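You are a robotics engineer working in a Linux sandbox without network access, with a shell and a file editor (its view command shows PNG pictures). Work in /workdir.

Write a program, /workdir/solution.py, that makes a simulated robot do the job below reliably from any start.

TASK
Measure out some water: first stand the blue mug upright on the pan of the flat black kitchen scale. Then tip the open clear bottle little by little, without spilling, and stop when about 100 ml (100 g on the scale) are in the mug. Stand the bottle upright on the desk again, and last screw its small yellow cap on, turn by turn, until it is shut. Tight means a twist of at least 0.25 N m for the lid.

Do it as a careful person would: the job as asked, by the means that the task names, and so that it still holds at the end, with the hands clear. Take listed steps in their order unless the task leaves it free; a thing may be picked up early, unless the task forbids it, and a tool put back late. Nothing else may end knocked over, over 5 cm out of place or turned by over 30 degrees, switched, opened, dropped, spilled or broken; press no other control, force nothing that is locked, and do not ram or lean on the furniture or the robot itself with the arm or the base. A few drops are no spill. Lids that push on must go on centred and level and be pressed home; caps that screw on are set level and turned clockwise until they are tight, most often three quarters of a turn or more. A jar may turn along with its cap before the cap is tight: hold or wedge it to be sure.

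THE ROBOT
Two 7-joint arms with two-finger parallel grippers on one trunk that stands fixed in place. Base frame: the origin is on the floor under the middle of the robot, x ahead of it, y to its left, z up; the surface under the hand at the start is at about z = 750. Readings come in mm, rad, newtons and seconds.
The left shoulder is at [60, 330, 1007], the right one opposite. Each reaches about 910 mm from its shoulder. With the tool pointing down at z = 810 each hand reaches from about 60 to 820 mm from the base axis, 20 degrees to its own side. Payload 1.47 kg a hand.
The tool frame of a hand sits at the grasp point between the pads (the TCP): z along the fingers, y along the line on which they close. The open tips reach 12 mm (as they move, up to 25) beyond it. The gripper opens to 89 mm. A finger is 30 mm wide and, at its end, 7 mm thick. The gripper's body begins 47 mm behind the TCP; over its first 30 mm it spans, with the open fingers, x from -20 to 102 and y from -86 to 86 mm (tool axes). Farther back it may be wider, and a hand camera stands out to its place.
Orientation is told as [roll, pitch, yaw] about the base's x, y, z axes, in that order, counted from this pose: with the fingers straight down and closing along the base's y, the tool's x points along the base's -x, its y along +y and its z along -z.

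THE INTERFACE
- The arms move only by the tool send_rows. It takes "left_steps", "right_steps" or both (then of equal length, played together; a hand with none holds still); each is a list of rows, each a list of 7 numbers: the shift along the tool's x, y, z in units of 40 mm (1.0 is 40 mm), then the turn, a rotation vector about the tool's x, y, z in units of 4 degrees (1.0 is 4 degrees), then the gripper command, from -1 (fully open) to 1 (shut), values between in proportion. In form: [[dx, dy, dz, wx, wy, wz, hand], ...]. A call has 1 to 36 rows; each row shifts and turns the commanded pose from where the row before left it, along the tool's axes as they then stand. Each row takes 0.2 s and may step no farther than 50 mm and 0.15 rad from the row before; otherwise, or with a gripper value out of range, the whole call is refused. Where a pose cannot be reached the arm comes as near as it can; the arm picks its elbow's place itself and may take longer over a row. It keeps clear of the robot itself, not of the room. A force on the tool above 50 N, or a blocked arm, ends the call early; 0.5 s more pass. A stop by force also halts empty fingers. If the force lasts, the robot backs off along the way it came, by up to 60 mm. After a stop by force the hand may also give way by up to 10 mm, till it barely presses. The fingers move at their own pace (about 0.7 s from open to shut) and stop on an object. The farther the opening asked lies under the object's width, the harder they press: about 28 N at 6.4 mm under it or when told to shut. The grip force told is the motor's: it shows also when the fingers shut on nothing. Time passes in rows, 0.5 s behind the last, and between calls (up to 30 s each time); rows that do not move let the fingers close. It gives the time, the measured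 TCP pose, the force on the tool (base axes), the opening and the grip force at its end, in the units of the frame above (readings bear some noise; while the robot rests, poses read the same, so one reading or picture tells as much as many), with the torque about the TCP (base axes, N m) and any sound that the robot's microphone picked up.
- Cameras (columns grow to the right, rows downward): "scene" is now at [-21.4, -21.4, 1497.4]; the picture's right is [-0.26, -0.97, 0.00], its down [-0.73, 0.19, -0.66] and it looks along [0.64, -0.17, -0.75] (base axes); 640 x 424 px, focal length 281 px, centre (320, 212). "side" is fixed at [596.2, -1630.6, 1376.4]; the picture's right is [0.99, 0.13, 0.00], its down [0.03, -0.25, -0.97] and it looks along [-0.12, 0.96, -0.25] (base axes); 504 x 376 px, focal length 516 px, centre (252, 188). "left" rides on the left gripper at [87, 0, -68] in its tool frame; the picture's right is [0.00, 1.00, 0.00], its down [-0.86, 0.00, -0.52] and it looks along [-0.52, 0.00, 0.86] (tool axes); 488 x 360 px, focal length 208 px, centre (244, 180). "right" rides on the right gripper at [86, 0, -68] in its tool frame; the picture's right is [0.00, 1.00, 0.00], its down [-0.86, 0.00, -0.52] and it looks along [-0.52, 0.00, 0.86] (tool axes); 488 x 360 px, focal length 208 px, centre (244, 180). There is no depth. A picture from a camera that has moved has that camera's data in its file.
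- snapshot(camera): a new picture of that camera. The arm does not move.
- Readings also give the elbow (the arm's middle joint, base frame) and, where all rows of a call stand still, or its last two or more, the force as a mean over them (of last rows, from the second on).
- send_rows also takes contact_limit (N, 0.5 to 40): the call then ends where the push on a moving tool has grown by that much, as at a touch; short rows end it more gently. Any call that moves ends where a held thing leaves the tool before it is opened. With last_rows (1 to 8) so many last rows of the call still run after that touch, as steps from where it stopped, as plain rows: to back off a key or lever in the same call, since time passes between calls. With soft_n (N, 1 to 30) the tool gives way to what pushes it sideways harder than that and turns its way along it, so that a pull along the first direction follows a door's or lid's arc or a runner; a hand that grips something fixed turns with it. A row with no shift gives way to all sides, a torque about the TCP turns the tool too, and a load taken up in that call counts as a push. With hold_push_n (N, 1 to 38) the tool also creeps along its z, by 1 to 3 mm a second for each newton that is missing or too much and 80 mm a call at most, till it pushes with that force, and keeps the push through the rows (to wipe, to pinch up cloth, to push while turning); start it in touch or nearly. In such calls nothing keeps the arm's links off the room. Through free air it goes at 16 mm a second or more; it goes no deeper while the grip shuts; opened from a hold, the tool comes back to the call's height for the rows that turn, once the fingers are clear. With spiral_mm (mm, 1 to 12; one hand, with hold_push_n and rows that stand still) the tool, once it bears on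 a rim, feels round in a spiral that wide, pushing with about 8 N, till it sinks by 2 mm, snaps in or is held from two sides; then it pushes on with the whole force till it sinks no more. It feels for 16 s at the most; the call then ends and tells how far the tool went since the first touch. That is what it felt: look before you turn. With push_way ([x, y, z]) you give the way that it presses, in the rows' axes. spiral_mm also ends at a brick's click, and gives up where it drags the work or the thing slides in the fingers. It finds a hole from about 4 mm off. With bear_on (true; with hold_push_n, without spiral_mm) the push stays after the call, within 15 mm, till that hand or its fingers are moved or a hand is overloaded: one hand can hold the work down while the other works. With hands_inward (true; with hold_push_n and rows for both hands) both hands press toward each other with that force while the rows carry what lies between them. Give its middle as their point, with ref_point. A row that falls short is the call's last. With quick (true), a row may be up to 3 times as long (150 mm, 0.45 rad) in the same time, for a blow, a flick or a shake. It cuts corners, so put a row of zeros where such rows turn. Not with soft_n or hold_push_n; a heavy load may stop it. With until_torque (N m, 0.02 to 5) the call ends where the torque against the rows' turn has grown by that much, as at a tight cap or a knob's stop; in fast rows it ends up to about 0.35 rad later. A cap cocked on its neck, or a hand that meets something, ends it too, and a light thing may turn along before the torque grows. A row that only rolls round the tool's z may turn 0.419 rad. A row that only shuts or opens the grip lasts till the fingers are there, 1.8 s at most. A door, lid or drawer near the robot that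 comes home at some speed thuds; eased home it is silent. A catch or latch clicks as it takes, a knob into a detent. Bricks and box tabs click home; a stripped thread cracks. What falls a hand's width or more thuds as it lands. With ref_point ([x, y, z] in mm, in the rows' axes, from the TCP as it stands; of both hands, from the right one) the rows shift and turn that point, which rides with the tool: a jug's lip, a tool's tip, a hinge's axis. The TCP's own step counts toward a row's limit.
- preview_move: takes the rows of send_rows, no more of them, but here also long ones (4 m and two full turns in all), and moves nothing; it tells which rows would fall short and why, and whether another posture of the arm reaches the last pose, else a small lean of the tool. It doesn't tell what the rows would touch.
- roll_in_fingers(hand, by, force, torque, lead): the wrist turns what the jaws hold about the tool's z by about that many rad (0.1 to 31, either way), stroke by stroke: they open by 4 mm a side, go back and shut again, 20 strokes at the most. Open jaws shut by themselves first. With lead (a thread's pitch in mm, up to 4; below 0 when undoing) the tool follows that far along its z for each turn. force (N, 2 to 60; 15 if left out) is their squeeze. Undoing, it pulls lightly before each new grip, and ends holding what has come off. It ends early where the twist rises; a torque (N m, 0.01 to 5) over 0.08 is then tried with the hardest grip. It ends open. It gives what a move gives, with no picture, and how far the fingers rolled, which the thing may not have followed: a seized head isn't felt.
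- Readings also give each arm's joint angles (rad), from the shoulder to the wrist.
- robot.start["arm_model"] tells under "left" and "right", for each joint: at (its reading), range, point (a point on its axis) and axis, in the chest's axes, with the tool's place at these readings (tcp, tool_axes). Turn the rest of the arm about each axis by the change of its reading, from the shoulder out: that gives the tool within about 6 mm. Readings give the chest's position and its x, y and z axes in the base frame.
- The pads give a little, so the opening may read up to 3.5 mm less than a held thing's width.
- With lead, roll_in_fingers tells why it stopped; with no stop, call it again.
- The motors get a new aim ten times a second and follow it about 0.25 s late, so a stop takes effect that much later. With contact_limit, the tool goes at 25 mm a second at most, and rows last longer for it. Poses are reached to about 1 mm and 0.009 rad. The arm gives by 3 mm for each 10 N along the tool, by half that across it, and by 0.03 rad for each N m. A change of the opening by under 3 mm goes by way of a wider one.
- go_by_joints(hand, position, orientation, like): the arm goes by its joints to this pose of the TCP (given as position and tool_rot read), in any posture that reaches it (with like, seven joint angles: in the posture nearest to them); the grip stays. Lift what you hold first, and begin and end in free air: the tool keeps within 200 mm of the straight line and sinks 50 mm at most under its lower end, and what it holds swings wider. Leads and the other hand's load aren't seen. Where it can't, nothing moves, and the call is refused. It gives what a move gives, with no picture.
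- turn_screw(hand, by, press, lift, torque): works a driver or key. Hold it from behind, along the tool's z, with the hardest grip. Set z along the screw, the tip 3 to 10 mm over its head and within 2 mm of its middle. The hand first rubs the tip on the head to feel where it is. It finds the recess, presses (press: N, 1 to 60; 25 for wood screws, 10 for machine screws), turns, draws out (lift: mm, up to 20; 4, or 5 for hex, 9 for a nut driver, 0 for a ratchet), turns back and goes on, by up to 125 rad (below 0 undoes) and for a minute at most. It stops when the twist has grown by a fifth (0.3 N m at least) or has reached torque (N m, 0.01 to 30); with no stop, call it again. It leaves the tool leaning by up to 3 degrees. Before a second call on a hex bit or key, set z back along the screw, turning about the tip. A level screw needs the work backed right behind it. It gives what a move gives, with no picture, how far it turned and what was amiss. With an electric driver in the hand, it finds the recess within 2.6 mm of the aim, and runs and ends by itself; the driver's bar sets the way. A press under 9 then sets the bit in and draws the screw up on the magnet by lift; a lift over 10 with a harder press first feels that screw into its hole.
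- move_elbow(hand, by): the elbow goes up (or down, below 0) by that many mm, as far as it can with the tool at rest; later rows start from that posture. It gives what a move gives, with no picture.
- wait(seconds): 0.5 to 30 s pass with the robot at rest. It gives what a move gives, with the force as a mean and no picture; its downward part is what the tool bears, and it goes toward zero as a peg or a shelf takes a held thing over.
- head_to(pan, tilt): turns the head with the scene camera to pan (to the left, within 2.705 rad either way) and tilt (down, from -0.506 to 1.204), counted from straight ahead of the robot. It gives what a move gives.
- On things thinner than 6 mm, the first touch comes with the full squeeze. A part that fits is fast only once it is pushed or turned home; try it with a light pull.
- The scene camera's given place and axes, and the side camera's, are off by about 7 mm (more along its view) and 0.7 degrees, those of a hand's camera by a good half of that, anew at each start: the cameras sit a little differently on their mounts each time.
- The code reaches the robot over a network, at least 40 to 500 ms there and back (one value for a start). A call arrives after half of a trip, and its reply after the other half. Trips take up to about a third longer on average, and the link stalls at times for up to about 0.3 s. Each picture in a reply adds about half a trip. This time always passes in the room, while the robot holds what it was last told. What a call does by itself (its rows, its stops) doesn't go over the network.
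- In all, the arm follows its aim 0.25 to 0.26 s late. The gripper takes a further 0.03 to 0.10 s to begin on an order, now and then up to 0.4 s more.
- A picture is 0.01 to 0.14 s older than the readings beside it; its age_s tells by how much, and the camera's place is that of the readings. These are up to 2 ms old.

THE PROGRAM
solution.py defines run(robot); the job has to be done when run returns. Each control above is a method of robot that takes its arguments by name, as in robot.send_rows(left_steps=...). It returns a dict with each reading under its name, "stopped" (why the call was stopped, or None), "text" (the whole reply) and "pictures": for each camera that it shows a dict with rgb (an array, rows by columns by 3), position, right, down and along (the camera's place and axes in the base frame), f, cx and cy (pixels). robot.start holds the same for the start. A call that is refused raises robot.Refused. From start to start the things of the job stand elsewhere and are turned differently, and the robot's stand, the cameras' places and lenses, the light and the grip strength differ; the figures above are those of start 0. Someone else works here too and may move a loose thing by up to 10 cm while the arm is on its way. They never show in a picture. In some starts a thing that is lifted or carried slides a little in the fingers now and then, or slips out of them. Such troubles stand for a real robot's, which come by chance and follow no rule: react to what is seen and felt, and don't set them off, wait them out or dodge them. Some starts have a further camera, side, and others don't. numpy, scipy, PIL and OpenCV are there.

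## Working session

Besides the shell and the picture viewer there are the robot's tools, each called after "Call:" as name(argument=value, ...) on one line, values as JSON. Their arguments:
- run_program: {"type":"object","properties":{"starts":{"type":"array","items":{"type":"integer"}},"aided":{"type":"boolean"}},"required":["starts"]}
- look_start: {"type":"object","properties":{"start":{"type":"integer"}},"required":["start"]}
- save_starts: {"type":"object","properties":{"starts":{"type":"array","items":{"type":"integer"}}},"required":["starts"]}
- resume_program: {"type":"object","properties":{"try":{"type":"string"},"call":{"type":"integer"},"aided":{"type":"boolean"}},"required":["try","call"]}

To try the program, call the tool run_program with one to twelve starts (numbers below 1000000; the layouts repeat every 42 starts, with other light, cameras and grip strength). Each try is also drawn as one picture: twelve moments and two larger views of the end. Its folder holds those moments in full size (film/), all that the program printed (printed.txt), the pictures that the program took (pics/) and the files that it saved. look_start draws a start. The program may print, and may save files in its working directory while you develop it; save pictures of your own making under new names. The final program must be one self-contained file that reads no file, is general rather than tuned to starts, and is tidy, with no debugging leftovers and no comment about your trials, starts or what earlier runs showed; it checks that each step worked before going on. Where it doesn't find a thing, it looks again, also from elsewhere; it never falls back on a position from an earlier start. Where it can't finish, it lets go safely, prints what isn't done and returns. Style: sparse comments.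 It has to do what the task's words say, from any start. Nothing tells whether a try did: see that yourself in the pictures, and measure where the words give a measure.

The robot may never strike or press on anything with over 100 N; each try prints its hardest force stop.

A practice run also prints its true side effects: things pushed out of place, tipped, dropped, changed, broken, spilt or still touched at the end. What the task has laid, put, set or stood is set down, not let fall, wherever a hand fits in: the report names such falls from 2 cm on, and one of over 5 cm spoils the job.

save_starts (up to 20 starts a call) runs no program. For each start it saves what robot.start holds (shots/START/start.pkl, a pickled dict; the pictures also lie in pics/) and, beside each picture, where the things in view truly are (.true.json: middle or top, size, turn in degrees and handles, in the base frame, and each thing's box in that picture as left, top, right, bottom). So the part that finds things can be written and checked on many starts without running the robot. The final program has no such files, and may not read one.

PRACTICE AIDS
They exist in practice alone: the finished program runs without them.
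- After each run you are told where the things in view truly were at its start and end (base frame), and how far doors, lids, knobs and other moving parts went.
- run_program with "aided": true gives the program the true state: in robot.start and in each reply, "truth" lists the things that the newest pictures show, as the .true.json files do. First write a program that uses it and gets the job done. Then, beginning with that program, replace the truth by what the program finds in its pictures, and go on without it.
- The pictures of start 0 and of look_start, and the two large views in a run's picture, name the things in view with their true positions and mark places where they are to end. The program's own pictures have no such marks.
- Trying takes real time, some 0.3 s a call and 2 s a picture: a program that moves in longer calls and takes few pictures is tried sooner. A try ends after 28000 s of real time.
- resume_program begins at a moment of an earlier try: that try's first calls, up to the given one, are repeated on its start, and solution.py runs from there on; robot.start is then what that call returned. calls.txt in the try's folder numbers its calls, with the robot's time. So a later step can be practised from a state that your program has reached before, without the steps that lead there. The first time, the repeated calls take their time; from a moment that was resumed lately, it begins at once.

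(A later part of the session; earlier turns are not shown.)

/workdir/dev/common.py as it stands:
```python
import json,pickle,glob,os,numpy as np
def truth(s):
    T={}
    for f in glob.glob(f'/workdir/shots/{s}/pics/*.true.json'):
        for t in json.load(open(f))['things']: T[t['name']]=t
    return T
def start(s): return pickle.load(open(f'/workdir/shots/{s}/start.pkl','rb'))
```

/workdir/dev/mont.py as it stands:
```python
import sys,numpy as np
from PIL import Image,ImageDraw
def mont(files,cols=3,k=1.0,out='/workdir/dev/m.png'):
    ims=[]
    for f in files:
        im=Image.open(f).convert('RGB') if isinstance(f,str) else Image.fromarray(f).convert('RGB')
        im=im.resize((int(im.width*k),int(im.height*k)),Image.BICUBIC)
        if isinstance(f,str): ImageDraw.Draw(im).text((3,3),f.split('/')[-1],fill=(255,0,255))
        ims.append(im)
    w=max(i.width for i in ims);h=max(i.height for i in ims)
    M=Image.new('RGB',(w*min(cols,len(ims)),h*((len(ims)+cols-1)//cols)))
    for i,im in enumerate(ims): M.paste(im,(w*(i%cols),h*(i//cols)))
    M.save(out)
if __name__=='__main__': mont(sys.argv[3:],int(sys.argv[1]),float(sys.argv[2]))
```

Call:
run_program(starts=[1,2,3,8,32,33], aided=true)

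```text
start 1: the program crashed; ended at 203 s after 124 calls; force stops 0; side effects: bottle is still touched; picture: runs/012_start1/film.png
truly, at the start (base frame, mm): mug middle [587.0, -328.0, 797.0], turned 84.0 degrees; kitchen scale pan top [548.0, -120.0, 768.0], turned -90.0 degrees; water bottle middle [588.0, 38.0, 856.0], turned 70.0 degrees; orange desk middle [767.0, 330.0, 375.0], turned -90.0 degrees; kitchen scale tare button middle [444.0, -175.0, 769.0], slid to -0.0 (shut 0.0, open 2.0); kitchen scale middle [530.0, -120.0, 759.0], turned -90.0 degrees; lid middle [500.0, 150.0, 756.0], turned -90.0 degrees
truly, at the end (base frame, mm): mug middle [545.0, -121.0, 815.0], turned 10.0 degrees; kitchen scale pan top [548.0, -120.0, 768.0], turned -90.0 degrees; water bottle middle [447.0, 17.0, 857.0], turned 75.0 degrees; orange desk middle [767.0, 330.0, 375.0], turned -90.0 degrees; lid middle [448.0, 16.0, 960.0], turned -44.0 degrees; kitchen scale middle [530.0, -120.0, 759.0], turned -90.0 degrees; kitchen scale tare button middle [444.0, -175.0, 769.0], slid to -0.0 (shut 0.0, open 2.0); chess clock middle [695.0, 80.0, 773.0], turned -90.0 degrees; clock lever middle [708.0, 80.0, 800.0], turned to 3.5 degrees (shut -4.0, open 4.0); white jack plug middle [765.0, 136.0, 754.0], turned 9.0 degrees; spare white queen middle [672.0, 305.0, 765.0], turned -90.0 degrees; spare black queen middle [697.0, 297.0, 765.0], turned -90.0 degrees; wooden piece tray middle [682.0, 335.0, 757.0], turned -86.0 degrees; white serial lead middle [787.0, 222.0, 755.0]; tester clear key middle [847.0, 74.0, 777.0], slid to -0.0 (shut 0.0, open 2.0); tester ping key middle [847.0, 116.0, 777.0], slid to -0.0 (shut 0.0, open 2.0)
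truly, parts that move: kitchen scale tare button slides from 0 (shut) to 2 (open) mm: -0 at the start, -0 to -0 on the way, -0 at the end; clock lever turns from -4 (shut) to 4 (open) degrees: 3.5 at the start, 3.5 to 3.5 on the way, 3.5 at the end; clock reset key slides from 0 (shut) to 2 (open) mm: -0 at the start, -0 to -0 on the way, -0 at the end; clock plus one minute key slides from 0 (shut) to 2 (open) mm: -0 at the start, -0 to -0 on the way, -0 at the end; top desk pedestal drawer slides from 0 (shut) to 455 (open) mm: 0 at the start, 0 to 0 on the way, 0 at the end; tester clear key slides from 0 (shut) to 2 (open) mm: -0 at the start, -0 to -0 on the way, -0 at the end; tester ping key slides from 0 (shut) to 2 (open) mm: -0 at the start, -0 to -0 on the way, -0 at the end; clock start and pause key slides from 0 (shut) to 2 (open) mm: -0 at the start, -0 to -0 on the way, -0 at the end

























































































































































































































































































































































































































































































































































































































































































































































































































































































































































































































































































































































































































































































































































































































































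Traceback (most recent call last):
  File "solution.py", line 57, in run
    try: job(b)
         ~~~^^^
  File "solution.py", line 144, in job
    b.g[L]=-1; b.go(L,Pose(*bo,1060,180)); b.grip(R,-1); b.go(R,Pose(*(bo-80*U(hs)),880,hs,68)); b.snap(L,'end')
               ~~~~^^^^^^^^^^^^^^^^^^^^^^
  File "solution.py", line 38, in go
    s.rows(h,rows[i:i+36],'',**kw)
    ~~~~~~^^^^^^^^^^^^^^^^^^^^^^^^
  File "solution.py", line 46, in rows
    s.r=s.robot.send_rows(**{h+'_steps':[[float(x) for x in r] for r in rows]},**kw); s.show(h,tag)
        ~~~~~~~~~~~~~~~~~^^^^^^^^^^^^^^^^^^^^^^^^^^^^^^^^^^^^^^^^^^^^^^^^^^^^^^^^^^^
Refused: row 1 steps farther than a row can; nothing moved

start 2: the program ran to its end; ended at 172 s after 104 calls; force stops 0; side effects: bottle tipped; bottle is still touched; picture: runs/012_start2/film.png
truly, at the start (base frame, mm): mug middle [402.0, -312.0, 797.0], turned -70.0 degrees; kitchen scale pan top [498.0, -70.0, 768.0], turned -90.0 degrees; water bottle middle [413.0, 89.0, 856.0], turned 102.0 degrees; orange desk middle [717.0, 380.0, 375.0], turned -90.0 degrees; kitchen scale tare button middle [394.0, -125.0, 769.0], slid to -0.0 (shut 0.0, open 2.0); kitchen scale middle [480.0, -70.0, 759.0], turned -90.0 degrees; lid middle [450.0, 200.0, 756.0], turned -90.0 degrees
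truly, at the end (base frame, mm): mug middle [501.0, -74.0, 815.0], turned -72.0 degrees; kitchen scale pan top [498.0, -70.0, 768.0], turned -90.0 degrees; water bottle middle [518.0, 34.0, 887.0], turned 95.0 degrees; orange desk middle [717.0, 380.0, 375.0], turned -90.0 degrees; clock reset key middle [615.0, 100.0, 767.0], slid to -0.0 (shut 0.0, open 2.0); kitchen scale middle [480.0, -70.0, 759.0], turned -90.0 degrees; clock plus one minute key middle [615.0, 124.0, 767.0], slid to -0.0 (shut 0.0, open 2.0); clock lever middle [658.0, 130.0, 800.0], turned to 3.5 degrees (shut -4.0, open 4.0); clock start and pause key middle [615.0, 148.0, 767.0], slid to -0.0 (shut 0.0, open 2.0); chess clock middle [645.0, 130.0, 773.0], turned -90.0 degrees; lid middle [450.0, 200.0, 756.0], turned -90.0 degrees; kitchen scale tare button middle [394.0, -125.0, 769.0], slid to -0.0 (shut 0.0, open 2.0); serial link tester middle [812.0, 151.0, 763.0], turned -90.0 degrees; white serial lead middle [737.0, 272.0, 755.0]; pen middle [670.0, -250.0, 755.0], turned -10.0 degrees; wooden piece tray middle [632.0, 385.0, 757.0], turned -86.0 degrees
truly, parts that move: kitchen scale tare button slides from 0 (shut) to 2 (open) mm: -0 at the start, -0 to -0 on the way, -0 at the end; clock lever turns from -4 (shut) to 4 (open) degrees: 3.5 at the start, 3.5 to 3.5 on the way, 3.5 at the end; clock reset key slides from 0 (shut) to 2 (open) mm: -0 at the start, -0 to -0 on the way, -0 at the end; clock plus one minute key slides from 0 (shut) to 2 (open) mm: -0 at the start, -0 to -0 on the way, -0 at the end; clock start and pause key slides from 0 (shut) to 2 (open) mm: -0 at the start, -0 to -0 on the way, -0 at the end; top desk pedestal drawer slides from 0 (shut) to 455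 (open) mm: 0 at the start, 0 to 0 on the way, 0 at the end; tester clear key slides from 0 (shut) to 2 (open) mm: -0 at the start, -0 to -0 on the way, -0 at the end; tester ping key slides from 0 (shut) to 2 (open) mm: -0 at the start, -0 to -0 on the way, -0 at the end

start 3: the program ran to its end; ended at 136 s after 69 calls; force stops 0; side effects: bottle tipped; bottle is still touched; picture: runs/012_start3/film.png
truly, at the start (base frame, mm): mug middle [392.0, -294.0, 797.0], turned -63.0 degrees; kitchen scale pan top [448.0, -120.0, 768.0], turned -90.0 degrees; water bottle middle [475.0, 158.0, 856.0], turned -26.0 degrees; orange desk middle [666.0, 330.0, 375.0], turned -90.0 degrees; kitchen scale tare button middle [344.0, -175.0, 769.0], slid to -0.0 (shut 0.0, open 2.0); kitchen scale middle [430.0, -120.0, 759.0], turned -90.0 degrees; lid middle [400.0, 150.0, 756.0], turned -90.0 degrees
truly, at the end (base frame, mm): mug middle [450.0, -121.0, 815.0], turned -61.0 degrees; kitchen scale pan top [448.0, -120.0, 768.0], turned -90.0 degrees; water bottle middle [468.0, -21.0, 898.0], turned -27.0 degrees; orange desk middle [666.0, 330.0, 375.0], turned -90.0 degrees; clock reset key middle [565.0, 50.0, 767.0], slid to -0.0 (shut 0.0, open 2.0); kitchen scale middle [430.0, -120.0, 759.0], turned -90.0 degrees; clock plus one minute key middle [565.0, 74.0, 767.0], slid to -0.0 (shut 0.0, open 2.0); clock lever middle [608.0, 80.0, 800.0], turned to 3.5 degrees (shut -4.0, open 4.0); chess clock middle [595.0, 80.0, 773.0], turned -90.0 degrees; lid middle [400.0, 150.0, 756.0], turned -90.0 degrees; kitchen scale tare button middle [344.0, -175.0, 769.0], slid to -0.0 (shut 0.0, open 2.0); serial link tester middle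 [762.0, 101.0, 763.0], turned -90.0 degrees; pen middle [620.0, -300.0, 755.0], turned -10.0 degrees; white serial lead middle [687.0, 222.0, 755.0]; wooden piece tray middle [582.0, 335.0, 757.0], turned -86.0 degrees; stubby screwdriver middle [630.0, -360.0, 766.0], turned 10.0 degrees
truly, parts that move: kitchen scale tare button slides from 0 (shut) to 2 (open) mm: -0 at the start, -0 to -0 on the way, -0 at the end; clock lever turns from -4 (shut) to 4 (open) degrees: 3.5 at the start, 3.5 to 3.5 on the way, 3.5 at the end; clock reset key slides from 0 (shut) to 2 (open) mm: -0 at the start, -0 to -0 on the way, -0 at the end; clock plus one minute key slides from 0 (shut) to 2 (open) mm: -0 at the start, -0 to -0 on the way, -0 at the end; clock start and pause key slides from 0 (shut) to 2 (open) mm: -0 at the start, -0 to -0 on the way, -0 at the end; tester clear key slides from 0 (shut) to 2 (open) mm: -0 at the start, -0 to -0 on the way, -0 at the end; tester ping key slides from 0 (shut) to 2 (open) mm: -0 at the start, -0 to -0 on the way, -0 at the end; top desk pedestal drawer slides from 0 (shut) to 455 (open) mm: 0 at the start, 0 to 0 on the way, 0 at the end

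start 8: the program ran to its end; ended at 41 s after 24 calls; force stops 0; side effects: mug is still touched; picture: runs/012_start8/film.png
truly, at the start (base frame, mm): mug middle [464.0, -397.0, 797.0], turned -25.0 degrees; kitchen scale pan top [548.0, -120.0, 768.0], turned -90.0 degrees; water bottle middle [509.0, 16.0, 856.0], turned 85.0 degrees; orange desk middle [767.0, 330.0, 375.0], turned -90.0 degrees; lid middle [500.0, 150.0, 756.0], turned -90.0 degrees; kitchen scale tare button middle [444.0, -175.0, 769.0], slid to -0.0 (shut 0.0, open 2.0)
truly, at the end (base frame, mm): mug middle [538.0, -215.0, 806.0], turned -38.0 degrees; kitchen scale pan top [553.0, -96.0, 768.0], turned -94.0 degrees; water bottle middle [510.0, 23.0, 856.0], turned 85.0 degrees; orange desk middle [767.0, 330.0, 375.0], turned -90.0 degrees; kitchen scale middle [535.0, -95.0, 759.0], turned -94.0 degrees; pen middle [720.0, -300.0, 755.0], turned -10.0 degrees; stubby screwdriver middle [730.0, -360.0, 766.0], turned 10.0 degrees; insulating tape middle [675.0, -430.0, 759.0], turned -90.0 degrees; block battery middle [860.0, -270.0, 774.0], turned -70.0 degrees; clock lever middle [708.0, 80.0, 800.0], turned to 3.5 degrees (shut -4.0, open 4.0); chess clock middle [695.0, 80.0, 773.0], turned -90.0 degrees; lid middle [500.0, 150.0, 756.0], turned -90.0 degrees; top desk pedestal drawer middle [613.0, -300.0, 503.0], slid to 0.0 (shut 0.0, open 455.0); white jack plug middle [765.0, 136.0, 754.0], turned 9.0 degrees
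truly, parts that move: kitchen scale tare button slides from 0 (shut) to 2 (open) mm: -0 at the start, -0 to -0 on the way, -0 at the end; clock lever turns from -4 (shut) to 4 (open) degrees: 3.5 at the start, 3.5 to 3.5 on the way, 3.5 at the end; clock reset key slides from 0 (shut) to 2 (open) mm: -0 at the start, -0 to -0 on the way, -0 at the end; clock plus one minute key slides from 0 (shut) to 2 (open) mm: -0 at the start, -0 to -0 on the way, -0 at the end; clock start and pause key slides from 0 (shut) to 2 (open) mm: -0 at the start, -0 to -0 on the way, -0 at the end; top desk pedestal drawer slides from 0 (shut) to 455 (open) mm: 0 at the start, 0 to 0 on the way, 0 at the end

start 32: the program ran to its end; ended at 48 s after 36 calls; force stops 0; side effects: none; picture: runs/012_start32/film.png
truly, at the start (base frame, mm): mug middle [391.0, -206.0, 797.0], turned -41.0 degrees; kitchen scale pan top [448.0, -20.0, 768.0], turned -90.0 degrees; water bottle middle [312.0, 175.0, 856.0], turned 113.0 degrees; orange desk middle [667.0, 430.0, 375.0], turned -90.0 degrees; lid middle [400.0, 250.0, 756.0], turned -90.0 degrees; kitchen scale tare button middle [344.0, -75.0, 769.0], slid to -0.0 (shut 0.0, open 2.0); clock lever middle [608.0, 180.0, 800.0], turned to 3.5 degrees (shut -4.0, open 4.0); spare white queen middle [572.0, 405.0, 765.0], turned -90.0 degrees; kitchen scale middle [430.0, -20.0, 759.0], turned -90.0 degrees; spare black queen middle [597.0, 397.0, 765.0], turned -90.0 degrees; chess clock middle [595.0, 180.0, 773.0], turned -90.0 degrees; wooden piece tray middle [582.0, 435.0, 757.0], turned -86.0 degrees
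truly, at the end (base frame, mm): mug middle [447.0, -20.0, 815.0], turned -39.0 degrees; kitchen scale pan top [448.0, -20.0, 768.0], turned -90.0 degrees; water bottle middle [312.0, 175.0, 856.0], turned 113.0 degrees; orange desk middle [667.0, 430.0, 375.0], turned -90.0 degrees; clock lever middle [608.0, 180.0, 800.0], turned to 3.5 degrees (shut -4.0, open 4.0); clock plus one minute key middle [565.0, 174.0, 767.0], slid to -0.0 (shut 0.0, open 2.0); clock reset key middle [565.0, 150.0, 767.0], slid to -0.0 (shut 0.0, open 2.0); chess clock middle [595.0, 180.0, 773.0], turned -90.0 degrees; lid middle [400.0, 250.0, 756.0], turned -90.0 degrees; kitchen scale tare button middle [344.0, -75.0, 769.0], slid to -0.0 (shut 0.0, open 2.0); kitchen scale middle [430.0, -20.0, 759.0], turned -90.0 degrees; white jack plug middle [665.0, 236.0, 754.0], turned 9.0 degrees; insulating tape middle [575.0, -330.0, 759.0], turned -90.0 degrees; tester clear key middle [747.0, 174.0, 777.0], slid to -0.0 (shut 0.0, open 2.0); tester ping key middle [747.0, 216.0, 777.0], slid to -0.0 (shut 0.0, open 2.0); spare white queen middle [572.0, 405.0, 765.0], turned -90.0 degrees
truly, parts that move: kitchen scale tare button slides from 0 (shut) to 2 (open) mm: -0 at the start, -0 to -0 on the way, -0 at the end; clock lever turns from -4 (shut) to 4 (open) degrees: 3.5 at the start, 3.5 to 3.5 on the way, 3.5 at the end; clock reset key slides from 0 (shut) to 2 (open) mm: -0 at the start, -0 to -0 on the way, -0 at the end; clock plus one minute key slides from 0 (shut) to 2 (open) mm: -0 at the start, -0 to -0 on the way, -0 at the end; clock start and pause key slides from 0 (shut) to 2 (open) mm: -0 at the start, -0 to -0 on the way, -0 at the end; top desk pedestal drawer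 slides from 0 (shut) to 455 (open) mm: 0 at the start, 0 to 0 on the way, 0 at the end; tester clear key slides from 0 (shut) to 2 (open) mm: -0 at the start, -0 to -0 on the way, -0 at the end; tester ping key slides from 0 (shut) to 2 (open) mm: -0 at the start, -0 to -0 on the way, -0 at the end

start 33: the program crashed; ended at 211 s after 130 calls; force stops 0; side effects: bottle is still touched; picture: runs/012_start33/film.png
truly, at the start (base frame, mm): mug middle [413.0, -219.0, 797.0], turned 30.0 degrees; kitchen scale pan top [498.0, -20.0, 768.0], turned -90.0 degrees; water bottle middle [371.0, 229.0, 856.0], turned 120.0 degrees; orange desk middle [716.0, 430.0, 375.0], turned -90.0 degrees; kitchen scale tare button middle [394.0, -75.0, 769.0], slid to -0.0 (shut 0.0, open 2.0); kitchen scale middle [480.0, -20.0, 759.0], turned -90.0 degrees; lid middle [450.0, 250.0, 756.0], turned -90.0 degrees
truly, at the end (base frame, mm): mug middle [498.0, -20.0, 815.0], turned 10.0 degrees; kitchen scale pan top [498.0, -20.0, 768.0], turned -90.0 degrees; water bottle middle [396.0, 118.0, 857.0], turned 116.0 degrees; orange desk middle [716.0, 430.0, 375.0], turned -90.0 degrees; lid middle [396.0, 118.0, 960.0], turned -43.0 degrees; kitchen scale middle [480.0, -20.0, 759.0], turned -90.0 degrees; kitchen scale tare button middle [394.0, -75.0, 769.0], slid to -0.0 (shut 0.0, open 2.0); chess clock middle [645.0, 180.0, 773.0], turned -90.0 degrees; clock lever middle [658.0, 180.0, 800.0], turned to 3.5 degrees (shut -4.0, open 4.0); white jack plug middle [715.0, 236.0, 754.0], turned 9.0 degrees; wooden piece tray middle [632.0, 435.0, 757.0], turned -86.0 degrees; white serial lead middle [737.0, 322.0, 755.0]; pen middle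 [670.0, -200.0, 755.0], turned -10.0 degrees; serial link tester middle [812.0, 201.0, 763.0], turned -90.0 degrees
truly, parts that move: kitchen scale tare button slides from 0 (shut) to 2 (open) mm: -0 at the start, -0 to -0 on the way, -0 at the end; clock lever turns from -4 (shut) to 4 (open) degrees: 3.5 at the start, 3.5 to 3.5 on the way, 3.5 at the end; clock reset key slides from 0 (shut) to 2 (open) mm: -0 at the start, -0 to -0 on the way, -0 at the end; clock plus one minute key slides from 0 (shut) to 2 (open) mm: -0 at the start, -0 to -0 on the way, -0 at the end; clock start and pause key slides from 0 (shut) to 2 (open) mm: -0 at the start, -0 to -0 on the way, -0 at the end; top desk pedestal drawer slides from 0 (shut) to 455 (open) mm: 0 at the start, 0 to 0 on the way, 0 at the end; tester clear key slides from 0 (shut) to 2 (open) mm: -0 at the start, -0 to -0 on the way, -0 at the end; tester ping key slides from 0 (shut) to 2 (open) mm: -0 at the start, -0 to -0 on the way, -0 at the end

























































































































































































































































































































































































































































































































































































































































































































































































































































































































































































































































































































































































































































































































































































































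































Traceback (most recent call last):
  File "solution.py", line 57, in run
    try: job(b)
         ~~~^^^
  File "solution.py", line 144, in job
    b.g[L]=-1; b.go(L,Pose(*bo,1060,180)); b.grip(R,-1); b.go(R,Pose(*(bo-80*U(hs)),880,hs,68)); b.snap(L,'end')
               ~~~~^^^^^^^^^^^^^^^^^^^^^^
  File "solution.py", line 38, in go
    s.rows(h,rows[i:i+36],'',**kw)
    ~~~~~~^^^^^^^^^^^^^^^^^^^^^^^^
  File "solution.py", line 46, in rows
    s.r=s.robot.send_rows(**{h+'_steps':[[float(x) for x in r] for r in rows]},**kw); s.show(h,tag)
        ~~~~~~~~~~~~~~~~~^^^^^^^^^^^^^^^^^^^^^^^^^^^^^^^^^^^^^^^^^^^^^^^^^^^^^^^^^^^
Refused: row 1 steps farther than a row can; nothing moved
```

```bash
cd /workdir; for s in 2 3 32; do echo == $s; grep -B2 PROBLEM runs/012_start$s/printed.txt | cut -c1-330; grep -A22 PROBLEM runs/012_start$s/printed.txt | grep -E "angles|elbow|short|row"; done; echo == 8; grep . runs/012_start8/printed.txt | sed -n 12,22p | cut -c1-300; for s in 1 2 3 32 33; do echo == $s; grep -E "TRUE|wait" runs/012_start$s/printed.txt | grep -E "mug|wait" | cut -c1-100; done
```

```text
== 2
   TRUE water bottle [518.0, 34.0, 887.0] 95.0 65 in tool [-5.  0. -4.]
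 l 170.0 [406.8, -67.9, 1033.4] F [-1.2, -0.8, 1.1] o 88.7 0.0 q [ 0.34  0.2   0.58  1.64 -0.11  1.33  2.5 ] left hand out of reach, approached as far as the arm can: row 2 (row 2: the arm would meet the other arm; short by 16.0 mm and 0.0 rad)
PROBLEM 298.64395188920196 clock: 170.0
left_joint angles: [0.337, 0.197, 0.579, 1.644, -0.112, 1.333, 2.503]
left_elbow: [146.0, 267.7, 1287.5]
left hand out of reach, approached as far as the arm can: row 2 (row 2: the arm would meet the other arm; short by 16.0 mm and 0.0 rad)
right_joint angles: [0.382, 0.424, 0.536, 2.311, -2.375, 1.211, 0.695]
right_elbow: [199.5, -244.9, 1254.5]
== 3
   TRUE water bottle [468.0, -21.0, 898.0] -27.0 55 in tool [-6.  0. -2.]
 l 133.4 [354.8, -118.9, 1089.1] F [0.5, 0.8, 0.4] o 88.9 0.1 q [ 0.59  0.24  0.48  1.42 -0.12  1.51  2.64] left hand out of reach, approached as far as the arm can: row 13 (row 13: the arm would meet the other arm; short by 31.0 mm and 0.0 rad)
PROBLEM 89.11038098897335 clock: 133.4
left_joint angles: [0.586, 0.239, 0.483, 1.422, -0.115, 1.508, 2.637]
left_elbow: [144.1, 244.8, 1281.7]
left hand out of reach, approached as far as the arm can: row 13 (row 13: the arm would meet the other arm; short by 31.0 mm and 0.0 rad)
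right_joint angles: [0.312, 0.185, 0.63, 2.534, -2.208, 1.134, 0.55]
right_elbow: [140.0, -272.1, 1285.5]
== 32
 l 45.8 [471.5, 149.4, 1029.5] F [-0.5, -0.3, 0.5] o 88.5 0.0 q [-1.47 -0.99  1.22  1.81  0.9   1.81  3.02]
 l 47.4 [481.7, 162.6, 1047.0] F [0.3, -0.1, 1.0] o 88.5 0.0 q [-2.11 -1.63  0.65  1.64  1.56  2.66  3.06] left hand out of reach, approached as far as the arm can: row 5 (row 5: joint 7 at its end (1 is at the shoulder); short by 6.0 mm and 0.105 rad)
PROBLEM 75.33027279918745 clock: 47.4
left_joint angles: [-2.11, -1.632, 0.653, 1.641, 1.56, 2.66, 3.058]
left_elbow: [240.3, 93.4, 1032.4]
left hand out of reach, approached as far as the arm can: row 5 (row 5: joint 7 at its end (1 is at the shoulder); short by 6.0 mm and 0.105 rad)
right_joint angles: [0.45, -0.548, -0.079, 2.309, -0.04, 1.381, -2.402]
right_elbow: [-37.0, -377.8, 1283.8]
== 8
 r 26.2 [463.5, -396.9, 874.7] F [-0.7, -0.4, -0.1] o 88.8 0.0 q [ 0.41 -0.08 -0.57  2.4  -0.06  0.81  0.31]
 r 29.6 [463.9, -397.1, 824.8] F [0.7, 0.0, 0.9] o 88.8 0.1 q [ 0.41  0.05 -0.57  2.45  0.04  0.65  0.24]
grip r 31.6 [464.0, -396.9, 825.1] F [0.04, 0.33, 0.0] o 77.2 27.3 q [ 0.41  0.05 -0.57  2.45  0.04  0.65  0.24]
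 r 34.5 [464.0, -396.6, 862.8] F [-0.05, -0.2, -2.84] o 77.7 28.2 q [ 0.4  -0.05 -0.56  2.42 -0.03  0.77  0.3 ]
   TRUE mug [464.0, -396.0, 801.0] -25.0 1 in tool [-0. -0. 62.]
 r 38.8 [525.7, -217.4, 875.9] F [-0.9, -4.4, 4.1] o 14.3 20.2 q [ 0.57  0.15 -0.34  2.15  0.05  0.85  0.7 ] stopped in row 15 (right hand): the held thing left the tool; the commanded pose is now the measured one
PROBLEM 100.62633850041448 clock: 38.8
left_position: [379.0, 341.6, 1130.3]
left_tool_rot: [0.004, 0.002, 0.351]
left_ft_force: [0.2, 0.8, 0.3]
left_torque: [-0.03, -0.02, 0.06]
== 1
   TRUE mug [587.0, -328.0, 797.0] 84.0 0 in tool [-248. -131.  323.]
   TRUE mug [589.0, -329.0, 797.0] 84.0 0 in tool [-3.  1. 27.]
   TRUE mug [587.0, -332.0, 837.0] 84.0 0 in tool [-2.  0. 26.]
   TRUE mug [545.0, -119.0, 840.0] 10.0 0 in tool [-2. -0. 27.]
   TRUE mug [545.0, -120.0, 816.0] 10.0 0 in tool [-3. -0. 26.]
wait r 100.6 [590.6, 37.3, 890.6] F [0.05, -0.01, -2.79] o 59.6 27.2 q [ 0.42  0.48  0.41  2.01 -2.0
== 2
   TRUE mug [402.0, -312.0, 797.0] -70.0 0 in tool [ -37. -170.  346.]
   TRUE mug [428.0, -371.0, 797.0] -70.0 0 in tool [106.  -5. 124.]
   TRUE mug [437.0, -389.0, 797.0] -70.0 0 in tool [ 80.  -2. 223.]
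   TRUE mug [439.0, -393.0, 840.0] -70.0 0 in tool [ 2.  1. 25.]
   TRUE mug [498.0, -72.0, 833.0] -70.0 0 in tool [ 2. -0. 31.]
   TRUE mug [499.0, -72.0, 816.0] -70.0 0 in tool [ 2. -1. 30.]
wait r 117.8 [413.0, 86.6, 888.6] F [-0.06, 0.0, -2.76] o 60.1 27.3 q [ 0.55  0.32  0.66  2.29 -1.84
   TRUE mug [501.0, -74.0, 815.0] -72.0 0 in tool [ -37. -124.  -14.]
== 3
   TRUE mug [392.0, -294.0, 797.0] -63.0 0 in tool [ -18. -177.  340.]
   TRUE mug [392.0, -293.0, 837.0] -63.0 1 in tool [-1. -0. 27.]
   TRUE mug [448.0, -119.0, 836.0] -60.0 0 in tool [-1. -0. 28.]
   TRUE mug [448.0, -119.0, 816.0] -60.0 0 in tool [-1.  0. 27.]
wait r 116.7 [474.5, 158.2, 891.1] F [0.14, -0.05, -2.76] o 60.5 27.3 q [ 0.59  0.62  0.65  1.89 -1.
   TRUE mug [450.0, -121.0, 815.0] -61.0 0 in tool [ -39. -126.  -14.]
== 32
   TRUE mug [391.0, -206.0, 797.0] -41.0 0 in tool [ -10. -115.  382.]
   TRUE mug [392.0, -204.0, 838.0] -40.0 0 in tool [ 0. -1. 26.]
   TRUE mug [451.0, -20.0, 838.0] -39.0 0 in tool [ 0.  0. 26.]
   TRUE mug [447.0, -20.0, 816.0] -39.0 0 in tool [ 1. -0. 26.]
== 33
   TRUE mug [413.0, -219.0, 797.0] 30.0 0 in tool [ -93. -198.  346.]
   TRUE mug [501.0, -203.0, 797.0] 30.0 0 in tool [83. 29. 79.]
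   TRUE mug [502.0, -203.0, 838.0] 30.0 0 in tool [ 0.  0. 26.]
   TRUE mug [499.0, -21.0, 838.0] 11.0 0 in tool [ 1.  0. 26.]
   TRUE mug [498.0, -20.0, 816.0] 10.0 0 in tool [ 0.  0. 26.]
wait r 104.9 [371.3, 228.1, 890.1] F [-0.16, -0.02, -2.65] o 59.7 27.1 q [-1.01 -0.78  2.08  1.96 -1
```

```bash
cd /workdir/dev; python3 -c "
from common import *
for s in range(60):
    d=start(s)
    for h in ('left','right'):
        q=np.array(d[h+'_joint angles'])
        if np.abs(q-[1,-.5,-.35,1.9,-.2,1.6,-2.5]).max()>0.6: print(s,h,q,d[h+'_position'],d[h+'_elbow'])
from mont import mont
l8=pickle.load(open('../runs/012_start8/log.pkl','rb'));l2=pickle.load(open('../runs/012_start2/log.pkl','rb'));l3=pickle.load(open('../runs/012_start3/log.pkl','rb'))
g=lambda l,t:[x[2]['rgb'][:,(x[2]['rgb'].shape[1]-488)//2:][:360,:488] for x in l if x[1]==t]
mont(g(l8,'mugheld')+g(l8,'problem')[1:2]+g(l2,'problem')[::2]+g(l3,'problem')[:1],3)
"; grep " r " ../runs/012_start33/printed.txt | sed 's/F \[.*\] o//' | sed -n '1,5p;15,30p' | cut -c1-120
```

```text
32 left [-1.1   -0.78   0.688  2.016  0.473  1.756  2.663] [380.9, 309.3, 1128.2] [6.4, 157.8, 1245.9]
 r 4.0 [470.3, -119.8, 1030.4]  88.8 0.1 q [ 0.65 -0.01 -0.2   1.86  0.06  1.36 -2.36]
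 r 7.9 [499.4, -130.5, 1100.1]  88.8 0.1 q [ 0.52 -0.16 -0.25  1.92  0.38  1.2  -1.23]
 r 11.6 [482.0, -101.1, 1029.4]  88.8 0.0 q [ 0.11 -0.29  0.48  2.29 -0.33  0.75  0.98]
 r 15.7 [478.8, -119.1, 1059.8]  88.8 0.0 q [ 0.01  0.07  0.55  1.69 -0.17  1.52  2.32]
 r 20.6 [361.1, -248.6, 1019.5]  88.8 0.2 q [ 0.26 -0.57  0.    2.41  0.    1.31 -0.26]
 r 43.8 [497.8, -19.5, 841.6]  77.0 27.8 q [ 0.51  0.37  0.12  1.94 -0.06  0.84  0.49] stopped in row 11 (right hand): t
grip r 45.3 [497.9, -19.4, 841.6]  88.8 0.0 q [ 0.51  0.37  0.12  1.94 -0.06  0.84  0.49]
 r 47.1 [497.2, -21.6, 920.1]  88.8 0.0 q [ 0.49  0.26  0.13  1.86 -0.03  1.02  0.47]
 r 49.0 [497.1, -19.3, 1019.6]  88.8 0.0 q [ 0.49  0.2   0.14  1.64 -0.03  1.3   0.46]
 r 54.3 [361.5, -218.4, 1050.6]  88.8 0.1 q [ 0.55 -0.55 -0.15  2.3  -0.08  1.38 -2.36]
 r 88.5 [266.6, 190.6, 1069.8]  88.8 0.1 q [-0.01 -0.12  1.46  2.12 -1.32  0.93 -1.18]
 r 90.4 [278.2, 198.4, 939.6]  88.8 0.0 q [-0.6  -0.55  1.92  2.18 -1.29  0.56 -0.87]
 r 92.1 [304.3, 205.5, 871.1]  88.8 0.0 q [-0.82 -0.73  2.08  2.11 -1.39  0.47 -0.67]
 r 96.2 [371.6, 227.9, 850.6]  88.8 0.0 q [-1.03 -0.89  2.1   1.94 -1.43  0.31 -0.62]
grip r 98.1 [371.1, 227.7, 850.8]  59.7 26.8 q [-1.03 -0.89  2.1   1.94 -1.43  0.31 -0.61]
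 r 100.2 [371.7, 227.7, 890.1]  59.7 27.3 q [-1.01 -0.78  2.08  1.96 -1.4   0.35 -0.73]
wait r 104.9 [371.3, 228.1, 890.1]  59.7 27.1 q [-1.01 -0.78  2.08  1.96 -1.4   0.35 -0.73]
 r 110.9 [508.3, 116.4, 890.1]  59.7 27.3 q [-1.27 -0.8   2.11  1.95 -1.14  0.48 -0.9 ]
 r 116.2 [506.1, 83.2, 896.0]  59.7 27.3 q [-1.14 -0.82  1.97  2.12 -2.15  0.43  1.  ]
 r 121.6 [508.1, 93.4, 884.0]  59.7 26.9 q [-1.2  -0.83  2.06  2.1  -2.18  0.53  1.2 ]
 r 123.5 [507.0, 98.5, 873.9]  59.7 26.7 q [-1.23 -0.85  2.12  2.11 -2.2   0.63  1.37]
```

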